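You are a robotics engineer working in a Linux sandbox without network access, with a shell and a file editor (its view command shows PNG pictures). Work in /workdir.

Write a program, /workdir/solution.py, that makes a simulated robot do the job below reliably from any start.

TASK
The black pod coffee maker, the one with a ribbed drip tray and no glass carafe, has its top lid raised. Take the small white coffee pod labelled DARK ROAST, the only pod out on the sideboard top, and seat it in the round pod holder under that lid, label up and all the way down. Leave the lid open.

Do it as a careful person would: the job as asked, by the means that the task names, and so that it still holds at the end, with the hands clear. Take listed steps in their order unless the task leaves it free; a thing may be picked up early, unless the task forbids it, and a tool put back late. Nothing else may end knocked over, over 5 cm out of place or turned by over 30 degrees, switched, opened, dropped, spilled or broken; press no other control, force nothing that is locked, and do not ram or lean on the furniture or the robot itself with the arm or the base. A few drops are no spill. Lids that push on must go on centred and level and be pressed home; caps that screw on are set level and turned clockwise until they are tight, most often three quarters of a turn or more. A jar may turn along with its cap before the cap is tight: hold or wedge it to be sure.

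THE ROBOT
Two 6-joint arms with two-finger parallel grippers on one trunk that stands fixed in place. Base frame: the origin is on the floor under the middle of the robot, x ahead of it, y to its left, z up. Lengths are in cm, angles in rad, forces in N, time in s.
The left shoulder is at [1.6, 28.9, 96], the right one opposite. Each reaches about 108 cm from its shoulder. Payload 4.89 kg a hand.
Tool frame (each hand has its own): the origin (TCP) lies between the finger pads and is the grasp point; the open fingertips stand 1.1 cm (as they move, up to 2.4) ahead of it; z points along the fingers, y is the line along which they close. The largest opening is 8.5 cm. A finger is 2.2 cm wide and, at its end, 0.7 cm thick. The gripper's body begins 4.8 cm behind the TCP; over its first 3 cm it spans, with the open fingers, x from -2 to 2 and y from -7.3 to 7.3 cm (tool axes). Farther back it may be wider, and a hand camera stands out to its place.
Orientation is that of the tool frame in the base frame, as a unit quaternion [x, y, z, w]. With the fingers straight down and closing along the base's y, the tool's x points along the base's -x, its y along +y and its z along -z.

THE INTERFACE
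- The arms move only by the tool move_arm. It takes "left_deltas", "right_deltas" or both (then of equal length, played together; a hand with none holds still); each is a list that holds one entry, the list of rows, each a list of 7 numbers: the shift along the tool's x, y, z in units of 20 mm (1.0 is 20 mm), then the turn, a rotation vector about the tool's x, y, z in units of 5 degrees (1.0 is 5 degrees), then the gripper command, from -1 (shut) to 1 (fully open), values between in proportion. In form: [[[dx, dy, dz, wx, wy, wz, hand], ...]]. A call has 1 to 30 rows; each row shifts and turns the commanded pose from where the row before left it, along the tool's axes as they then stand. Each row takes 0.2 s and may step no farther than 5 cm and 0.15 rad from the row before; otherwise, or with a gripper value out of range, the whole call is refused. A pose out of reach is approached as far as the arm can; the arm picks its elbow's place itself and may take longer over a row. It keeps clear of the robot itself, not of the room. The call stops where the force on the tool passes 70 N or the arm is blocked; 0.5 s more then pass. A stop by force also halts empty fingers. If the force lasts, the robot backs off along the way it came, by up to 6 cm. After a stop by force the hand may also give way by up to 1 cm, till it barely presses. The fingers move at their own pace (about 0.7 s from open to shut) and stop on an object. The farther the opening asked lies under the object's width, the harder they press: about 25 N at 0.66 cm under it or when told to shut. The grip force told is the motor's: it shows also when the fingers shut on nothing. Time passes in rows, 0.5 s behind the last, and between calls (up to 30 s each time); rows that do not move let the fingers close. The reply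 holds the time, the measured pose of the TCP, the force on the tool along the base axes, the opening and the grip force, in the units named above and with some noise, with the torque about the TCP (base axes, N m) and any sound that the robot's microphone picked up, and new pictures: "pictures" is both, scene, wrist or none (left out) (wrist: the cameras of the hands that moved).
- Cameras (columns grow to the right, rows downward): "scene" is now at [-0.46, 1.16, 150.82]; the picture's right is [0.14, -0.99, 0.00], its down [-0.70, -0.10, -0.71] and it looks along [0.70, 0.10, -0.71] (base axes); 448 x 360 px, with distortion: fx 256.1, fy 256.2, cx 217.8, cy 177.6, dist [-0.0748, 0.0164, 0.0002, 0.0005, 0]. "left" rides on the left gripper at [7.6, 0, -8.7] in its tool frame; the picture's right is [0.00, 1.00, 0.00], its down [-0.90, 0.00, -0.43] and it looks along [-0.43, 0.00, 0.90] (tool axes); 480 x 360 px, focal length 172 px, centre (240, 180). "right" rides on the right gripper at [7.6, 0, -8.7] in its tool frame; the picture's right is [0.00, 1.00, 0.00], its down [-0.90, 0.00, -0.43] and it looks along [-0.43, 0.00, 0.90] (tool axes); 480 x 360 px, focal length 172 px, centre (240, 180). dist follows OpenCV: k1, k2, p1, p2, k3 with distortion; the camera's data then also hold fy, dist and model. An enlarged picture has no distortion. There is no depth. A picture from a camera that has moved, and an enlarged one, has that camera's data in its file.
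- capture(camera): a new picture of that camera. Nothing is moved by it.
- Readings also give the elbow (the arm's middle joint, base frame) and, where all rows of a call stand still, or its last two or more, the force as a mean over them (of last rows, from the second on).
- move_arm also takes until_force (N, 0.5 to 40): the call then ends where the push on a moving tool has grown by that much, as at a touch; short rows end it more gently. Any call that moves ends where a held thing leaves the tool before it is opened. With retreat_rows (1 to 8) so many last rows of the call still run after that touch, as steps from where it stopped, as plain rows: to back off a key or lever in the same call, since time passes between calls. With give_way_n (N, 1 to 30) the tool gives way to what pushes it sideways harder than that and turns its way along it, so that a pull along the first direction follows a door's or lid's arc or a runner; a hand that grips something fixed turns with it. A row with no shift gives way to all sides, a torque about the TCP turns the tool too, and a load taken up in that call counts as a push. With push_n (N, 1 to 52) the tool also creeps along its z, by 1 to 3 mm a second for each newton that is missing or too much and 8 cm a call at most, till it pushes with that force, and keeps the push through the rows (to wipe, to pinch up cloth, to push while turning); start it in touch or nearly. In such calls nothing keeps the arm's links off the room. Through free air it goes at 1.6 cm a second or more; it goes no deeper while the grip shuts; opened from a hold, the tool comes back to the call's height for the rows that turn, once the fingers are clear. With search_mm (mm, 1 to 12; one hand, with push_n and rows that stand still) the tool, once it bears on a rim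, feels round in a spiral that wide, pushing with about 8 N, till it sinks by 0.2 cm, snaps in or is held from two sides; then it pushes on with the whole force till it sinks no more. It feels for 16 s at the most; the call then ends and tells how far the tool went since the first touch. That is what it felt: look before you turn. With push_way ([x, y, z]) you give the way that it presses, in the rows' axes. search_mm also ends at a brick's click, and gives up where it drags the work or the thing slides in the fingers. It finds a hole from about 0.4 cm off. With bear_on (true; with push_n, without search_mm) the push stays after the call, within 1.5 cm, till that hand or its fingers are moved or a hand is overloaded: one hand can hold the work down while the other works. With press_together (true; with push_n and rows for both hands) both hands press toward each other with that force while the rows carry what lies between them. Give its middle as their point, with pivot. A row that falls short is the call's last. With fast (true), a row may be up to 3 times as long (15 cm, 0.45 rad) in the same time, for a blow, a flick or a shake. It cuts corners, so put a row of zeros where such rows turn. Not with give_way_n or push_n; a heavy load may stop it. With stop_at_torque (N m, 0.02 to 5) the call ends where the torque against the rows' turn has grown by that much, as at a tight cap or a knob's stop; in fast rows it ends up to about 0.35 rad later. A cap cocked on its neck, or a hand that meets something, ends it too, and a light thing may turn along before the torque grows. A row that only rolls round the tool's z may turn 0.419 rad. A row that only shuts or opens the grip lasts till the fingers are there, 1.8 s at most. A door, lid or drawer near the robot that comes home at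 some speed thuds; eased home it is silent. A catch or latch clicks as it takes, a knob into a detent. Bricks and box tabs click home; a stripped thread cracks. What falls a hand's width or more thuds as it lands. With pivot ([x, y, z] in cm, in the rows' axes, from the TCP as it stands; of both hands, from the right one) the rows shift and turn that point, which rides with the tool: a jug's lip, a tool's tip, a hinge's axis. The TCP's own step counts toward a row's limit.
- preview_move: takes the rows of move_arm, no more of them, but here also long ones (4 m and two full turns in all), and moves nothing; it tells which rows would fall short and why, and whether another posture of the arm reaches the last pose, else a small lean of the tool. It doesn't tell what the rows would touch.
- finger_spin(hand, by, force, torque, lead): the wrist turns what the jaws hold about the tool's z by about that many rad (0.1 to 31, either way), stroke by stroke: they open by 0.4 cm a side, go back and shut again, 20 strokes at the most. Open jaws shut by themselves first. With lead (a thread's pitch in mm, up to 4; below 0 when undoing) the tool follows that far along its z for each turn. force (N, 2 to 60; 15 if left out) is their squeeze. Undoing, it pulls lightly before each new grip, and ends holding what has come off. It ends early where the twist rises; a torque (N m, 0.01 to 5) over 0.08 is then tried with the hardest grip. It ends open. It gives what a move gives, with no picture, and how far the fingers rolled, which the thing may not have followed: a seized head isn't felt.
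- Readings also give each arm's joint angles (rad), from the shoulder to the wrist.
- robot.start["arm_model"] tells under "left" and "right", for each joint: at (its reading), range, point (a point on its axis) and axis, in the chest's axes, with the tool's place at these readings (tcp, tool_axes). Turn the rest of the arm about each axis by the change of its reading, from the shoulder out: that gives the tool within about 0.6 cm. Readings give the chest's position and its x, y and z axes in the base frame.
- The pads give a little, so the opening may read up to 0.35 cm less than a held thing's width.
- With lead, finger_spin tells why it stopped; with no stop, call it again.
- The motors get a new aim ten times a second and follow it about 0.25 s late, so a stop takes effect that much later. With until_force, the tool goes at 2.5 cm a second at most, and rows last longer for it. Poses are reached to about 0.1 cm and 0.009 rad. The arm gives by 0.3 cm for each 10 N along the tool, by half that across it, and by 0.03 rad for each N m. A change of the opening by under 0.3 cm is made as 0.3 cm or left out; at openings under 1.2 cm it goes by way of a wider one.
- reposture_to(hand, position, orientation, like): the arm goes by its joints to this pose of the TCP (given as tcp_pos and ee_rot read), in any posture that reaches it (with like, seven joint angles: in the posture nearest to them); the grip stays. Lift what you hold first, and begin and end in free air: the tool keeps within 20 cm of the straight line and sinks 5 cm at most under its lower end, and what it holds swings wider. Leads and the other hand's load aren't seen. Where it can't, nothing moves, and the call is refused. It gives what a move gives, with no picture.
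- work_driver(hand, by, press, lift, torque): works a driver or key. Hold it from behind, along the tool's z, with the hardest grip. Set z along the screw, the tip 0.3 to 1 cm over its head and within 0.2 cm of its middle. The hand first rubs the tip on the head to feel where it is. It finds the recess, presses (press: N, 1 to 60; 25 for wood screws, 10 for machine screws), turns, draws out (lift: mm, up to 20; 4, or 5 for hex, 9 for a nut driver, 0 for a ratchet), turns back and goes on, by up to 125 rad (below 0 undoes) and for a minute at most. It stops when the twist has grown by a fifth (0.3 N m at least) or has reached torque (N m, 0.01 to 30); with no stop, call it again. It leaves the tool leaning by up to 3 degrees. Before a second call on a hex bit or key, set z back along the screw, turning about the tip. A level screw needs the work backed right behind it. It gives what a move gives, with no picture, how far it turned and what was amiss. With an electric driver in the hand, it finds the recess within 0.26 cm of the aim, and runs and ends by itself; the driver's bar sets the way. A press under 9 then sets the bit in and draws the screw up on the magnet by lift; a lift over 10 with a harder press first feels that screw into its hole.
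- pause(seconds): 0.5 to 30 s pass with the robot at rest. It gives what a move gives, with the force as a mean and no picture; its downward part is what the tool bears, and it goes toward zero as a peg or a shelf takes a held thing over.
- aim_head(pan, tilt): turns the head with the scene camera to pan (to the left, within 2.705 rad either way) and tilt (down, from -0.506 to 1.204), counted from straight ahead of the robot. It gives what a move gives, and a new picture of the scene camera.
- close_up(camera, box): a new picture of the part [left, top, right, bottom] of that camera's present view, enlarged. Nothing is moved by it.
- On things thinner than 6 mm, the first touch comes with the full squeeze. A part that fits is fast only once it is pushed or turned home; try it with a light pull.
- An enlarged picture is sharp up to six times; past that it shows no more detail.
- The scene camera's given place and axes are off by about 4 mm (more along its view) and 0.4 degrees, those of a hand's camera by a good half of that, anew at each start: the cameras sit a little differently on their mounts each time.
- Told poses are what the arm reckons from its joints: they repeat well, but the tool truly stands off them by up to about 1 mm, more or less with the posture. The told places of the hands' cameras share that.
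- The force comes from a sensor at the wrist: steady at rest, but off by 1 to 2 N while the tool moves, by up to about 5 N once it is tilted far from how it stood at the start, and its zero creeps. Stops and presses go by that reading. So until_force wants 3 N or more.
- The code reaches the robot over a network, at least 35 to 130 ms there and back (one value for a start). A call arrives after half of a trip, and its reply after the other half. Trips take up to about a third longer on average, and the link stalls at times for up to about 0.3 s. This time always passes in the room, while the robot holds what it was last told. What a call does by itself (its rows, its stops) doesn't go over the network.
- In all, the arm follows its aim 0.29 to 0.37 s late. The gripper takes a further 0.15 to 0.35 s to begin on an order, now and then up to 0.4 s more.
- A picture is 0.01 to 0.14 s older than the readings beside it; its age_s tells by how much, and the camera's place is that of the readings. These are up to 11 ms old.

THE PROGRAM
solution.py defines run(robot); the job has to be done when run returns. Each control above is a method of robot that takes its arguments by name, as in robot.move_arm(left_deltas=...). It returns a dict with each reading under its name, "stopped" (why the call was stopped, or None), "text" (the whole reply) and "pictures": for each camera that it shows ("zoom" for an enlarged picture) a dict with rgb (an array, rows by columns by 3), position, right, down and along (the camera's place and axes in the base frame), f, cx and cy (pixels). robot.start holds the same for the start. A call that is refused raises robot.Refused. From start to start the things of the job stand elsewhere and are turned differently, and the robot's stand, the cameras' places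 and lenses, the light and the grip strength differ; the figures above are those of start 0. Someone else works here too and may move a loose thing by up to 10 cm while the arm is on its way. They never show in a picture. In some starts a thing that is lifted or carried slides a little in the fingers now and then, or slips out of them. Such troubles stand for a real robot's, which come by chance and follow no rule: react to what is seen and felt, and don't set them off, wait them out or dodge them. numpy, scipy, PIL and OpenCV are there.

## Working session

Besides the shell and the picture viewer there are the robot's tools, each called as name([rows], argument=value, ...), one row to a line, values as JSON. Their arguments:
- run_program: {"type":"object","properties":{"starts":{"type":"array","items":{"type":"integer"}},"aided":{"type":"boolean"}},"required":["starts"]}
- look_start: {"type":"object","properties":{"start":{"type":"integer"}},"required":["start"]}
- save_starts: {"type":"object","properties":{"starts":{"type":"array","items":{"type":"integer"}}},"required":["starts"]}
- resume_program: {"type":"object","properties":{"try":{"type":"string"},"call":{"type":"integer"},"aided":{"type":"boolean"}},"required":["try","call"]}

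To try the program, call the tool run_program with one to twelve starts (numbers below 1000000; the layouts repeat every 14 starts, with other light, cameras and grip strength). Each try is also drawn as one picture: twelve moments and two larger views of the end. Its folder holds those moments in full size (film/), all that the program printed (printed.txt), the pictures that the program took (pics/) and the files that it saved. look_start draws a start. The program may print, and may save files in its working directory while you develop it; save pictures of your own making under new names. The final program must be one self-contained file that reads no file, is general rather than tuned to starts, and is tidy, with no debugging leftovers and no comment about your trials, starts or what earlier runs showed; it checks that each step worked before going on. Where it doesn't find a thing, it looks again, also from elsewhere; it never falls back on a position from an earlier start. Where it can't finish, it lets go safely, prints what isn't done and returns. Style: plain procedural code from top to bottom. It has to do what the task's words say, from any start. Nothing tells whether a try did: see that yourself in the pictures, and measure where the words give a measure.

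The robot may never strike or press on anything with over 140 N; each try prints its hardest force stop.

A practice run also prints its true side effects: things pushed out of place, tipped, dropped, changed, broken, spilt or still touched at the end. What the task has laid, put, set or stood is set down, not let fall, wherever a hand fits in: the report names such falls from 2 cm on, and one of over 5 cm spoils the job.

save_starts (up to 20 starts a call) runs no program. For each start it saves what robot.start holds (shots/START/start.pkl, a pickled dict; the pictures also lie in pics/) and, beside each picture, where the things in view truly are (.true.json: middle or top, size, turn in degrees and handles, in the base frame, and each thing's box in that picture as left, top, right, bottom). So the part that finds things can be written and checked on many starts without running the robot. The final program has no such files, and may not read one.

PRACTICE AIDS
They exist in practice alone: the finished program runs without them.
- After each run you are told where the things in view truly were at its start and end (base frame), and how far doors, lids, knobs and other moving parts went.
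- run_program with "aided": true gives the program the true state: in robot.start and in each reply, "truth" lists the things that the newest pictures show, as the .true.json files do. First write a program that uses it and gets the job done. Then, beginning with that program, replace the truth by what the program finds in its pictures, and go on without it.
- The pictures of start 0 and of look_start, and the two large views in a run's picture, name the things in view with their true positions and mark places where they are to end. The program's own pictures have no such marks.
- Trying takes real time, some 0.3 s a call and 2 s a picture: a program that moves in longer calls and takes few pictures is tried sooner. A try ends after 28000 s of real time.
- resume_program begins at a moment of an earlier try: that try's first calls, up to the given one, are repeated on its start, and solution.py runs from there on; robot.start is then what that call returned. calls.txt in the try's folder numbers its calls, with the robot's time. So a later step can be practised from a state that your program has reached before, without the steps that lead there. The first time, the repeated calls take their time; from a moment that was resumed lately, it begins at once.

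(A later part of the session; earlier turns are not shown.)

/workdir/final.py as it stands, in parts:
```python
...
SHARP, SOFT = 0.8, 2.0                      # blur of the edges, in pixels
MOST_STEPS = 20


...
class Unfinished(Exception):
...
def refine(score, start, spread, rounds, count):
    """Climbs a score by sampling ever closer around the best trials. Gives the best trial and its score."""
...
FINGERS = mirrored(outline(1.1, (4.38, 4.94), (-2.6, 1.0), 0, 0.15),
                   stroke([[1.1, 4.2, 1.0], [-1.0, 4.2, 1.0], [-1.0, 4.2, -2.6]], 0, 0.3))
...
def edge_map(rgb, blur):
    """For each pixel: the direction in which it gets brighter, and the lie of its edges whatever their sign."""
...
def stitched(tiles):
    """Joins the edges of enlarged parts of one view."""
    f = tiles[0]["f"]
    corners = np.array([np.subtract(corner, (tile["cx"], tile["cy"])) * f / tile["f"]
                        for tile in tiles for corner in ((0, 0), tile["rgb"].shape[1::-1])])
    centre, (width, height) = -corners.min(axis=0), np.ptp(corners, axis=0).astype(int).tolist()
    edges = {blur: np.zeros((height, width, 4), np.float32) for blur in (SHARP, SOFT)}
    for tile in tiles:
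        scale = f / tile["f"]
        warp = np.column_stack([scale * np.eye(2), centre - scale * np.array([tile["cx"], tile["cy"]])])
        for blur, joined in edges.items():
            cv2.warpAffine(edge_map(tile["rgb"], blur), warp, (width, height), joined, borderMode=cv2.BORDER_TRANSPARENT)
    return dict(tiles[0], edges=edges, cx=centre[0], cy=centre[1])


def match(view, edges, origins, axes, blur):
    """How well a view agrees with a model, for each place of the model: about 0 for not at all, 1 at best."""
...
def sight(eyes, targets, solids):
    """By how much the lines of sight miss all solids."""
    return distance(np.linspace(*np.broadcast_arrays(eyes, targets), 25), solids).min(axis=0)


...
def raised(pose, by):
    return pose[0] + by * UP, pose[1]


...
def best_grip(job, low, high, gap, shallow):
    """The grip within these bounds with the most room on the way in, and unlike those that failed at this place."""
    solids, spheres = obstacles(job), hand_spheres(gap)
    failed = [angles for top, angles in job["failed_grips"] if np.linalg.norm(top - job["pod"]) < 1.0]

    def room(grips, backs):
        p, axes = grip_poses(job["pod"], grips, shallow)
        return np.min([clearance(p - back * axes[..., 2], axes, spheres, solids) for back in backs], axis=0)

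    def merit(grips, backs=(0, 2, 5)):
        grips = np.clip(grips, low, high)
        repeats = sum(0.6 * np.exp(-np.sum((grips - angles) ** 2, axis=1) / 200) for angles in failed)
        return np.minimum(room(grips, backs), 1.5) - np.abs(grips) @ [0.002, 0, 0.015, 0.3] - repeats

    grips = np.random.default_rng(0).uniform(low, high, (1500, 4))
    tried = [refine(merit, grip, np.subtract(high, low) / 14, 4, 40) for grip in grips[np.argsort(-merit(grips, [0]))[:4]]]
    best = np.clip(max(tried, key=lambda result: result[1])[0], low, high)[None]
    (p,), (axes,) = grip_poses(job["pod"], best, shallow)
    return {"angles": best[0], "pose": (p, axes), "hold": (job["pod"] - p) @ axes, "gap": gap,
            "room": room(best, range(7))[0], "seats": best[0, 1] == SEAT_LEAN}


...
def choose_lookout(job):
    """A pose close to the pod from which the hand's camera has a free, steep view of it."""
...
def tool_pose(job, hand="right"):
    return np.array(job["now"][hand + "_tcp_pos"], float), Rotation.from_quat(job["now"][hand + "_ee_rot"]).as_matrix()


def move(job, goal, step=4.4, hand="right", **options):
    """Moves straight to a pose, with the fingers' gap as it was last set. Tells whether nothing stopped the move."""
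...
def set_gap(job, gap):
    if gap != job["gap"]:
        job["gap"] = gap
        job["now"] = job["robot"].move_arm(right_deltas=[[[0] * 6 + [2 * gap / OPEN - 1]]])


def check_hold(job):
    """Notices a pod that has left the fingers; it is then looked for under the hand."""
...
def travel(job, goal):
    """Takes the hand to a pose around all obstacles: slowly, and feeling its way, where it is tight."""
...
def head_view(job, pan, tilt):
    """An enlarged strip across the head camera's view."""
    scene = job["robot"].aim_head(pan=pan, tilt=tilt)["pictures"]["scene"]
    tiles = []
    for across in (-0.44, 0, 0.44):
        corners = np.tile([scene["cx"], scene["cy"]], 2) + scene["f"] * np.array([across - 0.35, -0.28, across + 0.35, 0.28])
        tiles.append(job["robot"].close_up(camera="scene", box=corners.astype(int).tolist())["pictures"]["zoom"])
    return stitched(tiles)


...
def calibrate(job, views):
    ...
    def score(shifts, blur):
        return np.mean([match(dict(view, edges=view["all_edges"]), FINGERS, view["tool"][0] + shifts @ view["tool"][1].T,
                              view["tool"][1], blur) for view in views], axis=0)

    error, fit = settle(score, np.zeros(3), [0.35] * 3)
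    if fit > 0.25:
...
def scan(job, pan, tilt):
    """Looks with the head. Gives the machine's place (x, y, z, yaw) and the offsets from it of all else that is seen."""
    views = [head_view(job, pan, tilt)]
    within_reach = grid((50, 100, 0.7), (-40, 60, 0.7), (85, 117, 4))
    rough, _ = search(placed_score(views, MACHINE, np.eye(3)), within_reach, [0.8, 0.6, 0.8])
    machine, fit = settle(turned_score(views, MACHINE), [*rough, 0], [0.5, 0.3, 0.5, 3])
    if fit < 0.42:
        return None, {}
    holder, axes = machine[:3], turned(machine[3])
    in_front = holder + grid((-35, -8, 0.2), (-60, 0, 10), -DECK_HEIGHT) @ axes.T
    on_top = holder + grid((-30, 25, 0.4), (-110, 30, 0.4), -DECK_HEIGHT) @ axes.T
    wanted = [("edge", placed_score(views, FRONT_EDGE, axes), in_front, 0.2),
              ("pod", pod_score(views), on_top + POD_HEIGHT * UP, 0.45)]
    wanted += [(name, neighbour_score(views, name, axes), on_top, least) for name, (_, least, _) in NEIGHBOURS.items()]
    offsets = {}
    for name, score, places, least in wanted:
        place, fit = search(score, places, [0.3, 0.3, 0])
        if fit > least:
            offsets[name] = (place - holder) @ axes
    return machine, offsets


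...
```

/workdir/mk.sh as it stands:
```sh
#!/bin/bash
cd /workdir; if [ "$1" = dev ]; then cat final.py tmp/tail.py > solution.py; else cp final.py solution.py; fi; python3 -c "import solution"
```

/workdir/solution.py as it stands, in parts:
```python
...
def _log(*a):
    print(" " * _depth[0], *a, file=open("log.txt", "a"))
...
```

```bash
cd /workdir && sed -n 640,960p final.py; cat tmp/tail.py; cat tmp/faults.py
```

```text
def seating_axes(job):
    return job["axes"] @ tool_axes(SEAT_HEADING, SEAT_LEAN)


def holder_views(job, heights):
    """Views of the holder from these heights over it."""
    axes = seating_axes(job)
    views = []
    for height in heights:
        travel(job, (job["holder"] + height * UP - 0.64 * (height - 6.2) * unit(axes[:, 2] * [1, 1, 0]), axes))
        set_gap(job, OPEN)
        views.append(hand_view(job))
    return views


def measure_holder(job):
    """Measures the holder with the hand's camera, which goes closer only once it has seen it."""
    views = holder_views(job, [14])
    calibrate(job, views)
    yaw = Rotation.from_matrix(job["axes"]).as_rotvec(degrees=True)[2]
    around = [*job["holder"], yaw] + grid((-2.5, 2.5, 0.25), (-2.5, 2.5, 0.25), (-2, 2, 0.5), 0)
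    place, fit = search(turned_score(views, DECK), around, [0.2, 0.2, 0.3, 1], 3)
    if fit < 0.5:
        raise Setback("the hand's camera does not see the holder")
    job["holder"], job["axes"] = place[:3], turned(place[3])
    views += holder_views(job, [8.5])
    calibrate(job, views)
    place, fit = settle(turned_score(views, DECK), place, [0.3, 0.3, 0.3, 1])
    if fit < 0.56:
        raise Setback("the holder does not look right from close by")
    job.update(holder=place[:3], axes=turned(place[3]), holder_measured=True)


def find_holder(job):
    """Finds the holder, the sideboard's edge, the pod's neighbours and, if it shows, the pod."""
    for pan, tilt in HEAD_POSES:
        machine, offsets = scan(job, pan, tilt)
        job["offsets"].update(offsets)
        missing = [name for name in NEIGHBOURS if name not in job["offsets"]]
        if machine is None or "edge" not in job["offsets"] or (missing and (pan, tilt) in HEAD_POSES[:2]):
            continue
        job["holder"], job["axes"] = machine[:3], turned(machine[3])
        job["pod"] = first_guess(job)
        try:
            measure_holder(job)
            job["pod"] = first_guess(job)
            return
        except Setback as setback:
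            print(f"Looking again: {setback}.")
            park(job)
    raise Unfinished("the pod holder was not found")


def spot_pod(job, views):
    """The label's place, if one of these views shows the pod standing near where it is thought to be."""
    solids, places = obstacles(job), standing_places(job, 0.25)
    places = places[np.linalg.norm(places - job["pod"], axis=1) < 14]
    found = [search(pod_score([view]), places[sight(view["position"], places, solids) > 0.5], [0.2, 0.2, 0])
             for view in views]
    top, fit = max(found, key=lambda result: result[1])
    return top if fit > 0.47 else None


def in_plain_view(job, view, places):
    """Which of these places spot_pod has had a full view of."""
    x, y, z = ((places - view["position"]) @ camera_axes(view)).T
    in_picture = (np.abs(x) < 1.1 * z) & (y > -0.8 * z) & (y < 0.15 * z)
    near = np.linalg.norm(places - job["pod"], axis=1) < 13
    return in_picture & near & (sight(view["position"], places - 2 * UP, obstacles(job)) > 1.6)


def survey(job):
    """Measures the neighbours and the sideboard's edge near the pod's likely place, and the pod if it shows."""
    edge = place_of(job, "edge")
    edge = edge + job["axes"][:, 1] * ((job["pod"] - edge) @ job["axes"][:, 1])
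    views = []
    for side in (8, -8):
        travel(job, (edge + job["axes"] @ [-6.5, side, 20], job["axes"] @ tool_axes(0, 45)))
        set_gap(job, OPEN)
        views.append(hand_view(job))
    known = [(name, neighbour_score(views, name, job["axes"]), place_of(job, name))
             for name in NEIGHBOURS if name in job["offsets"]]
    for name, score, place in known + [("edge", placed_score(views, FRONT_EDGE, job["axes"]), edge)]:
        place, _ = settle(favouring(score, place, [0.12, 0.12, 0]), place, [0.4, 0.4, 0])
        job["offsets"][name] = (place - job["holder"]) @ job["axes"]
    top = spot_pod(job, views)
    job["pod"] = job["pod"] if top is None else top


def look_around(job):
    """Measures the pod from close by. Where it is not in sight, looks in turn at the nearest places not yet seen."""
    last, unseen = job["pod"], standing_places(job, 1.0)
    unseen = unseen[distance(unseen, obstacles(job)) > POD_RADIUS]
    for _ in range(12):
        travel(job, choose_lookout(job))
        view = hand_view(job)
        top = spot_pod(job, [view])
        if top is not None:
            shift, job["pod"] = np.linalg.norm(top - job["pod"]), top
            if shift < 1.5:
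                return True
            continue
        unseen = unseen[~in_plain_view(job, view, unseen) & (np.linalg.norm(unseen - job["pod"], axis=1) > 2.5)]
        if len(unseen) == 0:
            break
        job["pod"] = unseen[np.argmin(np.linalg.norm(unseen - last, axis=1))]
    return False


def find_pod(job):
    """Finds the pod with the hand's camera, and asks the head again where that fails."""
    if not job["just_set_down"]:
        survey(job)
    job["just_set_down"] = False
    if look_around(job):
        return
    for pan, tilt in HEAD_POSES:
        park(job)
        _, offsets = scan(job, pan, tilt)
        if "pod" in offsets:
            job["offsets"]["pod"] = offsets["pod"]
            job["pod"] = first_guess(job)
            survey(job)
            if look_around(job):
                return
    raise Unfinished("no pod was found standing on the sideboard")


def pod_in_place(job):
    """Whether the pod still stands where it was measured, as far as the hand's camera can see that place."""
    view = hand_view(job)
    axes, edges = facing(view, job["pod"], UP), pod_edges(view, job["pod"])
    visible = sight(view["position"], job["pod"] + 0.4 * UP + edges[:, :3] @ axes.T, obstacles(job)) > 0.2
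    if visible.mean() < 0.4:
        return True
    top, fit = settle(pod_score([view], edges[visible]), job["pod"], [0.3, 0.3, 0])
    depth, side, _ = np.abs((top - job["pod"]) @ axes)
    return fit > 0.42 and depth < 1.2 and side < 0.4


# ---------------------------------------------------------------- handling the pod

def pick_up(job):
    find_pod(job)
    grip = choose_grip(job)
    set_gap(job, grip["gap"])
    travel(job, backed(grip["pose"], 6))
    try:
        for back in (3, 0):
            if not pod_in_place(job):
                raise Setback("the pod is no longer where it was seen")
            if not move(job, backed(grip["pose"], back), until_force=6):
                raise Setback("the hand touched something on its way to the pod")
        if not pod_in_place(job):
            raise Setback("the pod is not between the fingers")
        set_gap(job, 0.0)
        if job["now"]["right_finger_gap"] < HOLDING:
            raise Setback("the fingers missed the pod's rim")
    except Setback:
        job["failed_grips"].append((job["pod"], grip["angles"]))
        set_gap(job, grip["gap"])
        move(job, backed(grip["pose"], 6), until_force=8)
        raise
    job["grip"] = grip
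    move(job, raised(grip["pose"], 2.2), until_force=8)
    check_hold(job)


def set_down(job):
    """Stands the held pod on a free place of the sideboard and draws the hand back."""
    grip, top = job["grip"], choose_spot(job)
    pose = (top - grip["pose"][1] @ grip["hold"], grip["pose"][1])
    travel(job, raised(pose, 2.5))
    move(job, raised(pose, -0.3), until_force=4)
    check_hold(job)
    set_gap(job, grip["gap"])
    job.update(grip=None, pod=top, just_set_down=True)
    move(job, backed(tool_pose(job), 6), until_force=8)


def measure_hold(job):
    """The middle of the label and the axis of the held pod, which may have slid or tipped in the fingers."""
    p, axes = tool_pose(job)
    expected = np.array([*(p + axes @ job["grip"]["hold"]), 0, 0])
    score = favouring(pod_score([hand_view(job)]), expected, [0.4, 0.4, 0, 1, 1])
    around = expected + grid((-0.6, 0.6, 0.2), (-0.6, 0.6, 0.2), (-2.4, 0.6, 0.15), 0, 0)
    place, fit = search(score, around, [0.15, 0.15, 0.15, 0.05, 0.05], 1)
    return (place[:3], tipped(place[None, 3:])[0]) if fit > 0.4 else (None, None)


def insert(job):
    """Lowers the held pod into the holder, and lets go once it is in."""
    grip, axes = job["grip"], seating_axes(job)
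    travel(job, (job["holder"] + 7 * UP - axes @ grip["hold"], axes))
    top, axis = measure_hold(job)
    if top is None:
        grip["seats"] = False
        raise Setback("the pod does not sit in the fingers as it should")
    p, axes = tool_pose(job)
    hover = (p + (job["holder"] - top + POD_HEIGHT / 2 * axis) * [1, 1, 0], axes)
    move(job, hover, until_force=8)
    move(job, raised(hover, job["holder"][2] - top[2]), until_force=4)
    check_hold(job)
    if top[2] + tool_pose(job)[0][2] - p[2] > job["holder"][2] + 2.3:
        move(job, hover, until_force=8)
        grip["seats"], job["holder_measured"] = False, False
        raise Setback("the pod caught on the holder's rim")
    move(job, raised(tool_pose(job), 0.15))
    set_gap(job, 5.6)
    job.update(grip=None, let_go_in_holder=True)
    move(job, raised(tool_pose(job), 4), 2.2)


def seated_label(job):
    """Where the pod's label shows in or over the holder, and by how many degrees it is tipped."""
    expected = np.array([*job["holder"], 0, 0])
    score = favouring(pod_score(holder_views(job, [8.5, 14]), POD_LABEL), expected, [0.03, 0.03, 0, 0, 0])
    around = expected + grid((-1.6, 1.6, 0.2), (-1.6, 1.6, 0.2), (0, 4.4, 0.2), 0, 0)
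    place, fit = search(score, around, [0.15, 0.15, 0.15, 0.05, 0.05], 3)
    return (place[:3], np.degrees(np.arctan(np.hypot(*place[3:])))) if fit > 0.42 else (None, None)


def press(job, top):
    """Presses lightly on the label with the tips of the shut fingers."""
    axes = seating_axes(job)
    touch = (top - axes @ [1.1, 0, 2.4], axes)
    set_gap(job, 0.0)
    travel(job, raised(touch, 3))
    move(job, raised(touch, job["holder"][2] - top[2]), until_force=5)
    move(job, raised(touch, 3), 2.2)


def check_seat(job):
    """Whether the pod is in the holder, label up and all the way down. One that stands proud is pressed home."""
    for presses in range(3):
        top, tilt = seated_label(job)
        if top is None:
            return False
        if top[2] < job["holder"][2] + 0.8 and tilt < 9:
            return True
        if presses < 2:
            press(job, top)
    raise Unfinished("the pod is in the holder but does not go all the way down")


# ---------------------------------------------------------------- the job

def seat_pod(job):
    """Takes whichever step is due until the pod is seen seated."""
    for _ in range(MOST_STEPS):
        try:
            if job["let_go_in_holder"]:
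                if check_seat(job):
                    return
                job["let_go_in_holder"] = False
            elif job["grip"] and job["grip"]["seats"]:
                insert(job)
            elif job["grip"]:
                set_down(job)
            elif not job["holder_measured"]:
                measure_holder(job)
            else:
                pick_up(job)
        except Setback as setback:
            print(f"Trying again: {setback}.")
    raise Unfinished("too many steps went wrong")


def withdraw(job):
    """Sets down a pod that is still held, and takes the hand away."""
    for _ in range(3):
        try:
            if job["grip"]:
                set_down(job)
            if job["holder"] is not None:
                park(job)
            return
        except (Setback, job["robot"].Refused) as setback:
            print(f"The hand is not yet clear: {setback}.")


def run(robot):
    job = {"robot": robot, "now": robot.start, "gap": OPEN, "mount_error": np.zeros(3),
           "holder": None, "axes": np.eye(3),   # the machine's frame
           "offsets": {},                       # the other things' places in that frame
           "pod": None,                         # where the label of the standing pod is thought to be
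           "grip": None,                        # how the pod is held, while it is
           "failed_grips": [], "holder_measured": False, "just_set_down": False, "let_go_in_holder": False}
    try:
        for hand, place in PARKED.items():
            if not move(job, (place, tool_axes(0, 0)), hand=hand):
                raise Unfinished("the arms could not be taken out of the head camera's view")
        find_holder(job)
        seat_pod(job)
        print("The pod is seated in the holder, label up.")
    except (Setback, Unfinished, robot.Refused) as reason:
        print(f"Not done: the pod is not seated, because {reason}.")
    withdraw(job)


# ==== DEV TAIL ====
import time as _time, sys as _sys
_depth = [0]
def _log(*a):
    print(" " * _depth[0], *a, file=open("log.txt", "a"))
def _fmt(v):
    if isinstance(v, np.ndarray):
        if v.shape == (3, 3): return str(np.round(Rotation.from_matrix(v).as_euler("ZXY", degrees=True)).tolist())
        return str(np.round(v, 2).tolist())
    if isinstance(v, (float, np.floating)): return f"{v:.2f}"
    if isinstance(v, (tuple, list)): return "(" + ", ".join(_fmt(x) for x in v) + ")"
    if isinstance(v, dict): return "{" + ", ".join(f"{k}: {_fmt(x)}" for k, x in v.items()) + "}" if "rgb" not in v else "view"
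    return str(v)
def _wrap(name, enter=False, extra=None):
    f = globals()[name]
    def g(*a, **k):
        if enter: _log(name + ":")
        _depth[0] += 1
        try: r = f(*a, **k)
        except Exception as e:
            _depth[0] -= 1; _log(name, "RAISED", repr(e)); raise
        _depth[0] -= 1
        if extra: _log(name, extra(r, *a, **k))
        elif r is not None: _log(name, "->", _fmt(r))
        return r
    globals()[name] = g
_settle = settle
def settle(*a):
    r = _settle(*a)
    if _sys._getframe(1).f_code.co_name != "search": _log("settle", _fmt(r))
    return r
def _mv(r, job, goal, step=4.4, hand="right", **k):
    n = job["now"]
    return f"{_fmt(goal)} err {_fmt(tool_pose(job, hand)[0] - goal[0])} F {n[hand + '_contact_force']} gap {n[hand + '_finger_gap']} t {n['time_s']} {k or step} {(n['stopped'] or '')[:90]}"
_wrap("move", extra=_mv); _wrap("search")
_wrap("set_gap", extra=lambda r, job, gap: f"{gap} -> {job['now']['right_finger_gap']}")
_wrap("best_grip", extra=lambda r, *a: _fmt({k: r[k] for k in ("angles", "room")}))
for _n in ("choose_spot", "spot_pod", "pod_in_place", "measure_hold", "seated_label"): _wrap(_n)
for _n in ("measure_holder", "survey", "find_pod", "look_around", "pick_up", "set_down", "insert", "check_seat", "press", "withdraw"): _wrap(_n, True)
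_wrap("scan", True, extra=lambda r, *a: list(r[1]))
_run = run
def run(robot):
    t = _time.time()
    _run(robot)
    _log("real time", round(_time.time() - t))
    robot.aim_head(pan=0.0, tilt=-0.5)


# ==== FAULTS (dev) ====
_F = {"n": 0}
def _layout(job):
    return int(round(job["holder"][0] / 5) * 5), int(round((job["holder"][1] - 2) / 5) * 5 + 2)
_insert, _seated, _spot, _travel, _pick = insert, seated_label, spot_pod, travel, pick_up
def insert(job):
    if _layout(job) == (80, 32) and not _F.get("off"):      # wrong holder -> catch on the rim
        _F["off"] = True; job["holder"] = job["holder"] + [-0.2, 1.5, 0]; _log("FAULT holder offset")
    if _layout(job) == (75, 22) and not _F.get("drop"):     # slip-out just after the lift
        _F["drop"] = True; _log("FAULT drop")
        job["robot"].move_arm(right_deltas=[[[0] * 6 + [0.6]]]); job["now"] = job["robot"].move_arm(right_deltas=[[[0] * 6 + [-1]]])
    _insert(job)
def seated_label(job):
    top, tilt = _seated(job)
    if _layout(job) == (75, 32) and not _F.get("proud"):    # looks proud -> press
        _F["proud"] = True; _log("FAULT proud"); return top + [0, 0, 1.0], tilt
    return top, tilt
def pick_up(job):
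    if _layout(job) == (70, 27) and not _F.get("lost"):     # believed far from where it is -> search
        _F["lost"] = True; _log("FAULT lost"); job["pod"] = job["holder"] * [1, 1, 0] + [1, -41, job["pod"][2]]
    _pick(job)
```

```bash
cd /workdir && ls runs/025 runs/025/* | head -40; cat tmp/st.py; for d in runs/025/*88*; do sed -n '/^ insert:/,$p' $d/log.txt | cut -c1-220; done
```

```text
import sys,glob,re,numpy as np
np.set_printoptions(precision=2,suppress=True,linewidth=200,sign=' ',floatmode='fixed')
HOLE={0:(80,32),1:(75,22),2:(70,27),3:(75,27),4:(70,27),5:(75,22),6:(75,27),7:(75,22),8:(75,32),9:(75,27),10:(70,27),11:(75,27),12:(75,22),13:(80,22)}
num=lambda l:[float(x) for x in re.findall(r'-?\d+\.\d+',l)]
import collections; R=collections.defaultdict(list)
for d in sorted(sum([glob.glob(f'runs/{p}_*') for p in sys.argv[1:]],[])):
    L=open(d+'/log.txt').read().split('\n'); H=np.array([*HOLE[int(d.split('start')[1])%14],101.4])
    i=[k for k,l in enumerate(L) if 'measure_holder -> True' in l or l==' pick_up:']
    if not i: continue
    v=num(L[i[0]-1]); R['holder'].append([*(v[:3]-H),*v[3:]])
    for k,l in enumerate(L):
        if 'seated_label ->' in l and 'None' not in l: v=num(l); R['seated'].append([*(v[:3]-H-[0,0,.2]),v[3],num(L[k-1])[-1]])
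        if 'measure_hold ->' in l and 'None' not in l: v=num(l); R['hold'].append([*(v[:3]-H-[0,0,7]),*v[3:5],num(L[k-1])[-1]])
        if 'pod_in_place -> True' in l and 'settle' in L[k-1]: R['in place'].append([num(L[k-1])[-1]])
        if 'look_around -> True' in l: R['close look'].append([num(L[k-2])[-1]])
        if 'survey:' in l:
            v=[num(x) for x in L[k:k+16] if 'settle' in x][:5]
            if len(v)==5:
                for n,x,t in zip(('oven','drip','spice','coffee','edge'),v,([71,-26],[80.5,-23],[69,-15],[70.5,-3.5],[64.5,0])): R[n].append([*(np.array(x[:2])-t-H[:2]+[75,27])*[1,n!='edge'],x[3]])
    R['scan'].append([num(l)[-1] for l in L[3:11]])
for k,v in R.items():
    v=np.array(v); print(f'{k:10s}',len(v),'mean',v.mean(0),'sd',v.std(0),'min',v.min(0),'max',v.max(0))ls: cannot access 'runs/025': No such file or directory
ls: cannot access 'runs/025/*': No such file or directory
sed: can't read runs/025/*88*/log.txt: No such file or directory
```

```bash
cd /workdir && ls runs | tail -30; for d in runs/025*88*; do ls $d; sed -n '/^ *insert:/,$p' $d/log.txt | cut -c1-220; done; python3 tmp/st.py 021 022 023
```

```text
019_start53
019_start54
020_start58
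020_start59
020_start62
021_start70
021_start79
022_start71
022_start72
022_start73
022_start74
022_start75
022_start76
022_start77
022_start78
022_start80
022_start81
022_start82
022_start83
023_start2
023_start31
023_start4
023_start44
023_start81
023_start9
024_start81
025_start84
025_start85
025_start88
025_start92
calls.txt
film
film.png
log.txt
pics
printed.txt
solution.py
 insert:
  move ([57.28, -41.34, 79.15], [0.0, 0.0, 123.0]) err [0.04, 0.01, 0.01] F [-0.4, -0.4, -0.4] gap 5.0 t 75.8 2.2 
  move ([63.63, 20.37, 113.44], [46.0, 0.0, 123.0]) err [-0.02, -0.01, -0.08] F [0.0, -0.2, 0.7] gap 5.0 t 84.0 2.2 
  move ([69.45, 26.41, 107.99], [46.0, 0.0, 123.0]) err [-0.06, 0.03, 0.01] F [0.0, -0.4, -0.6] gap 5.0 t 86.0 2.2 
   search -> ([69.97, 27.34, 108.41, -0.06, -0.0], 0.75)
  measure_hold -> ([69.97, 27.34, 108.41], [-0.06, -0.0, 1.0])
  move ([69.43, 26.23, 108.0], [46.0, 0.0, 123.0]) err [0.05, 0.04, 0.02] F [-0.4, 0.8, -0.1] gap 5.0 t 87.2 {'until_force': 8} 
  move ([69.43, 26.23, 100.93], [46.0, 0.0, 123.0]) err [0.02, 0.04, 1.84] F [-0.1, 0.4, 1.5] gap 5.0 t 90.4 {'until_force': 4} stopped in row 2 (right hand): the force on the tool changed by as much as was asked; the 
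  move ([69.45, 26.27, 102.92], [46.0, 0.0, 123.0]) err [-0.02, -0.08, 0.03] F [-0.2, -0.6, 0.8] gap 5.0 t 91.5 4.4 
  set_gap 5.6 -> 5.64
  move ([69.43, 26.21, 107.04], [47.0, 0.0, 123.0]) err [-0.02, 0.01, -0.06] F [-0.3, -0.2, -0.1] gap 5.68 t 94.3 2.2 
 check_seat:
   move ([69.12, 26.07, 109.84], [46.0, 0.0, 123.0]) err [0.02, -0.04, -0.03] F [0.5, 0.0, 1.1] gap 5.68 t 95.7 4.4 
   set_gap 8.5 -> 8.53
   move ([66.68, 23.54, 115.34], [46.0, 0.0, 123.0]) err [0.06, 0.0, 0.03] F [-0.5, 0.1, 0.1] gap 8.53 t 98.9 4.4 
   set_gap 8.5 -> 8.53
   search -> ([70.82, 27.47, 101.47, -0.03, 0.0], 0.83)
  seated_label -> ([70.82, 27.47, 101.47], 1.87)
 check_seat -> True
 withdraw:
  move ([28.0, -48.0, 120.0], [-0.0, 0.0, 180.0]) err [0.03, -0.02, -0.06] F [-0.5, 0.0, 0.1] gap 8.53 t 104.1 4.4 
 real time 194
holder     20 mean [ 0.08  0.05 -0.03  0.37  0.76] sd [ 0.07  0.06  0.09  0.27  0.01] min [-0.05 -0.09 -0.22 -0.23  0.74] max [ 0.20  0.17  0.16  0.85  0.78]
oven       26 mean [ 0.08 -0.07  0.37] sd [ 0.10  0.13  0.05] min [-0.18 -0.33  0.18] max [ 0.24  0.36  0.44]
drip       26 mean [-0.14  0.02  0.33] sd [ 0.19  0.10  0.10] min [-0.49 -0.30  0.04] max [ 0.38  0.17  0.47]
spice      26 mean [-0.01  0.04  0.76] sd [ 0.15  0.12  0.14] min [-0.58 -0.17  0.19] max [ 0.25  0.48  0.89]
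coffee     26 mean [-0.02 -0.11  0.54] sd [ 0.12  0.18  0.17] min [-0.24 -0.50  0.00] max [ 0.18  0.24  0.71]
edge       26 mean [ 0.05  0.00  0.41] sd [ 0.07  0.00  0.06] min [-0.05 -0.00  0.25] max [ 0.20 -0.00  0.51]
in place   82 mean [ 0.78] sd [ 0.13] min [ 0.47] max [ 0.94]
hold       22 mean [ 0.13  0.07 -0.25 -0.01 -0.03  0.72] sd [ 0.14  0.19  0.42  0.04  0.03  0.08] min [-0.13 -0.23 -1.35 -0.06 -0.08  0.59] max [ 0.65  0.74  0.19  0.06  0.03  0.91]
seated     19 mean [ 0.33  0.31 -0.11  0.40  0.84] sd [ 0.15  0.14  0.09  0.18  0.03] min [-0.06  0.02 -0.26  0.12  0.78] max [ 0.52  0.56  0.09  0.81  0.88]
scan       20 mean [ 0.63  0.63  0.51  0.60  0.64  0.65  0.89  0.73] sd [ 0.02  0.02  0.03  0.03  0.03  0.03  0.01  0.01] min [ 0.57  0.58  0.45  0.53  0.55  0.59  0.87  0.71] max [ 0.67  0.67  0.58  0.64  0.69  0.71  0.91  0.76]
close look 11 mean [ 0.64] sd [ 0.08] min [ 0.48] max [ 0.80]
```

```bash
cd /workdir && sed -i 's/    for _ in range(12):\n        travel(job, choose_lookout/XX/' final.py && python3 - <<'E'
s=open('final.py').read()
s=s.replace("    for _ in range(12):\n        travel(job, choose_lookout(job))","    for _ in range(MOST_LOOKS):\n        travel(job, choose_lookout(job))")
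s=s.replace("MOST_STEPS = 20\n","MOST_STEPS, MOST_LOOKS = 20, 16\n")
open('final.py','w').write(s)
E
awk 'length>120{print FILENAME": "FNR": "length}' final.py
cat > tmp/faults.py <<'E'


# ==== FAULTS (dev) ====
_F = {"n": 0}
def _layout(job):
    return int(round(job["holder"][0] / 5) * 5), int(round((job["holder"][1] - 2) / 5) * 5 + 2)
_insert = insert
def insert(job):
    if not _F.get("drop"):
        _F["drop"] = True; _log("FAULT drop")
        up = {(80, 32): 0, (75, 22): 6, (70, 27): 14}.get(_layout(job), 3)
        if up: move(job, raised(tool_pose(job), up))
        job["robot"].move_arm(right_deltas=[[[0] * 6 + [1]], ])
        job["robot"].pause(seconds=1)
        job["gap"] = 8.5
        move(job, raised(tool_pose(job), 5))
        set_gap(job, 0.0)
        check_hold(job)
    _insert(job)
E
./mk.sh dev && cat tmp/faults.py >> solution.py && python3 -c "import solution"
```

```text
final.py: 221: 121
final.py: 479: 123
final.py: 585: 125
final.py: 608: 121
final.py: 621: 121
```

run_program(starts=[84,85,88])

```text
start 84: the program ran to its end; ended at 107 s after 62 calls; force stops 0; side effects: none; picture: runs/026_start84/film.png
truly, at the start (base frame, cm): coffee pod middle [73.5, -30.1, 72.2], turned 30.0 degrees
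truly, at the end (base frame, cm): coffee pod middle [80.2, 32.2, 99.4], turned 95.0 degrees
truly, parts that move: microwave start button slides from 0 (shut) to 2 (open) mm: -0 at the start, -0 to -0 on the way, -0 at the end; pod coffee maker lid turns from 0 (shut) to 100 (open) degrees: 100 at the start, 100 to 100 on the way, 100 at the end; cup size dial turns from 0 (shut) to 100 (open) degrees: 0 at the start, 0 to 0 on the way, 0 at the end; brew button slides from 0 (shut) to 2 (open) mm: -0 at the start, -0 to -0 on the way, -0 at the end; filter basket slides from 0 (shut) to 115 (open) mm: 0 at the start, 0 to 0 on the way, 0 at the end; microwave stop button slides from 0 (shut) to 2 (open) mm: -0 at the start, -0 to -0 on the way, -0 at the end; toaster oven door turns from 0 (shut) to 88 (open) degrees: -0 at the start, -0 to -0 on the way, -0 at the end; brew switch turns from 0 (shut) to 50 (open) degrees: -0 at the start, -0 to -0 on the way, -0 at the end
Trying again: the pod slipped out of the fingers.
The pod is seated in the holder, label up.

start 85: the program ran to its end; ended at 139 s after 95 calls; force stops 0; side effects: coffee pod on the floor; picture: runs/026_start85/film.png
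truly, at the start (base frame, cm): coffee pod middle [66.7, -44.8, 72.2], turned -5.0 degrees
truly, at the end (base frame, cm): coffee pod middle [71.4, -61.7, 2.1], turned 136.0 degrees
truly, parts that move: microwave start button slides from 0 (shut) to 2 (open) mm: -0 at the start, -0 to -0 on the way, -0 at the end; microwave stop button slides from 0 (shut) to 2 (open) mm: -0 at the start, -0 to -0 on the way, -0 at the end; microwave time dial turns from 0 (shut) to 330 (open) degrees: 0 at the start, 0 to 0 on the way, 0 at the end; pod coffee maker lid turns from 0 (shut) to 100 (open) degrees: 100 at the start, 100 to 100 on the way, 100 at the end; cup size dial turns from 0 (shut) to 100 (open) degrees: 0 at the start, 0 to 0 on the way, 0 at the end; brew button slides from 0 (shut) to 2 (open) mm: -0 at the start, -0 to -0 on the way, -0 at the end; filter basket slides from 0 (shut) to 115 (open) mm: 0 at the start, 0 to 0 on the way, 0 at the end; toaster oven door turns from 0 (shut) to 88 (open) degrees: -0 at the start, -0 to -0 on the way, -0 at the end
Trying again: the pod slipped out of the fingers.
Not done: the pod is not seated, because no pod was found standing on the sideboard.

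start 88: the program ran to its end; ended at 149 s after 95 calls; force stops 0; side effects: coffee pod on the floor; coffee pod was dropped, not set down; picture: runs/026_start88/film.png
truly, at the start (base frame, cm): coffee pod middle [62.3, -41.3, 72.2], turned -177.0 degrees; pod holder top [70.0, 27.0, 97.2], turned -90.0 degrees; glass baking dish middle [79.0, -48.0, 103.0], turned -90.0 degrees; toaster oven door middle [66.7, -44.6, 86.9], turned to -0.0 degrees (shut 0.0, open 88.0); coffee jar lid middle [65.5, -3.5, 86.6], turned -90.0 degrees; frother lid middle [67.0, 12.5, 86.6], turned -90.0 degrees; cup size dial middle [61.6, 39.0, 91.0], turned to 0.0 degrees (shut 0.0, open 100.0); pod coffee maker lid middle [86.5, 27.0, 112.9], turned to 100.0 degrees (shut 0.0, open 100.0); spice jar cap middle [64.0, -15.0, 79.3], turned -90.0 degrees
truly, at the end (base frame, cm): coffee pod middle [21.9, -58.4, 2.2], turned 53.0 degrees; cup size dial middle [61.6, 39.0, 91.0], turned to 0.0 degrees (shut 0.0, open 100.0)
truly, parts that move: toaster oven door turns from 0 (shut) to 88 (open) degrees: -0 at the start, -0 to -0 on the way, -0 at the end; cup size dial turns from 0 (shut) to 100 (open) degrees: 0 at the start, 0 to 0 on the way, 0 at the end; pod coffee maker lid turns from 0 (shut) to 100 (open) degrees: 100 at the start, 100 to 100 on the way, 100 at the end; microwave start button slides from 0 (shut) to 2 (open) mm: -0 at the start, -0 to -0 on the way, -0 at the end; microwave time dial turns from 0 (shut) to 330 (open) degrees: 0 at the start, 0 to 0 on the way, 0 at the end; microwave stop button slides from 0 (shut) to 2 (open) mm: -0 at the start, -0 to -0 on the way, -0 at the end; brew button slides from 0 (shut)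 to 2 (open) mm: -0 at the start, -0 to -0 on the way, -0 at the end; filter basket slides from 0 (shut) to 115 (open) mm: 0 at the start, 0 to 0 on the way, 0 at the end
Trying again: the pod slipped out of the fingers.
Not done: the pod is not seated, because no pod was found standing on the sideboard.
```

```bash
cd /workdir && python3 - <<'E'
s=open('final.py').read()
def rep(a,b):
    global s
    assert s.count(a)==1,a
    s=s.replace(a,b)
rep('''            cv2.warpAffine(edge_map(tile["rgb"], blur), warp, (width, height), joined, borderMode=cv2.BORDER_TRANSPARENT)
''','''            part = edge_map(tile["rgb"], blur)
            cv2.warpAffine(part, warp, (width, height), joined, borderMode=cv2.BORDER_TRANSPARENT)
''')
rep('''    tried = [refine(merit, grip, np.subtract(high, low) / 14, 4, 40) for grip in grips[np.argsort(-merit(grips, [0]))[:4]]]
''','''    promising = grips[np.argsort(-merit(grips, [0]))[:4]]
    tried = [refine(merit, grip, np.subtract(high, low) / 14, 4, 40) for grip in promising]
''')
rep('''        corners = np.tile([scene["cx"], scene["cy"]], 2) + scene["f"] * np.array([across - 0.35, -0.28, across + 0.35, 0.28])
''','''        part = np.array([across - 0.35, -0.28, across + 0.35, 0.28])
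        corners = np.tile([scene["cx"], scene["cy"]], 2) + scene["f"] * part
''')
rep('''        return np.mean([match(dict(view, edges=view["all_edges"]), FINGERS, view["tool"][0] + shifts @ view["tool"][1].T,
                              view["tool"][1], blur) for view in views], axis=0)
''','''        return np.mean([match(dict(view, edges=view["all_edges"]), FINGERS,
                              view["tool"][0] + shifts @ view["tool"][1].T, view["tool"][1], blur)
                        for view in views], axis=0)
''')
rep('''    """Looks with the head. Gives the machine's place (x, y, z, yaw) and the offsets from it of all else that is seen."""
''','''    """Looks with the head. Gives the machine's place (x, y, z, yaw) and the offsets from it of all else in sight."""
''')
open('final.py','w').write(s)
E
awk 'length>120{print FILENAME": "FNR": "length}' final.py; ./mk.sh; cmp final.py solution.py && grep -n -i -E "truth|open\(|FAULT|DEV|_log" solution.py; python3 -m pyflakes solution.py 2>&1 | head; md5sum solution.py
```

```text
66:    random = np.random.default_rng(0)
479:    grips = np.random.default_rng(0).uniform(low, high, (1500, 4))
python3.13: No module named pyflakes
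5eccf9311128e3db99b8c84c83426501  solution.py
```

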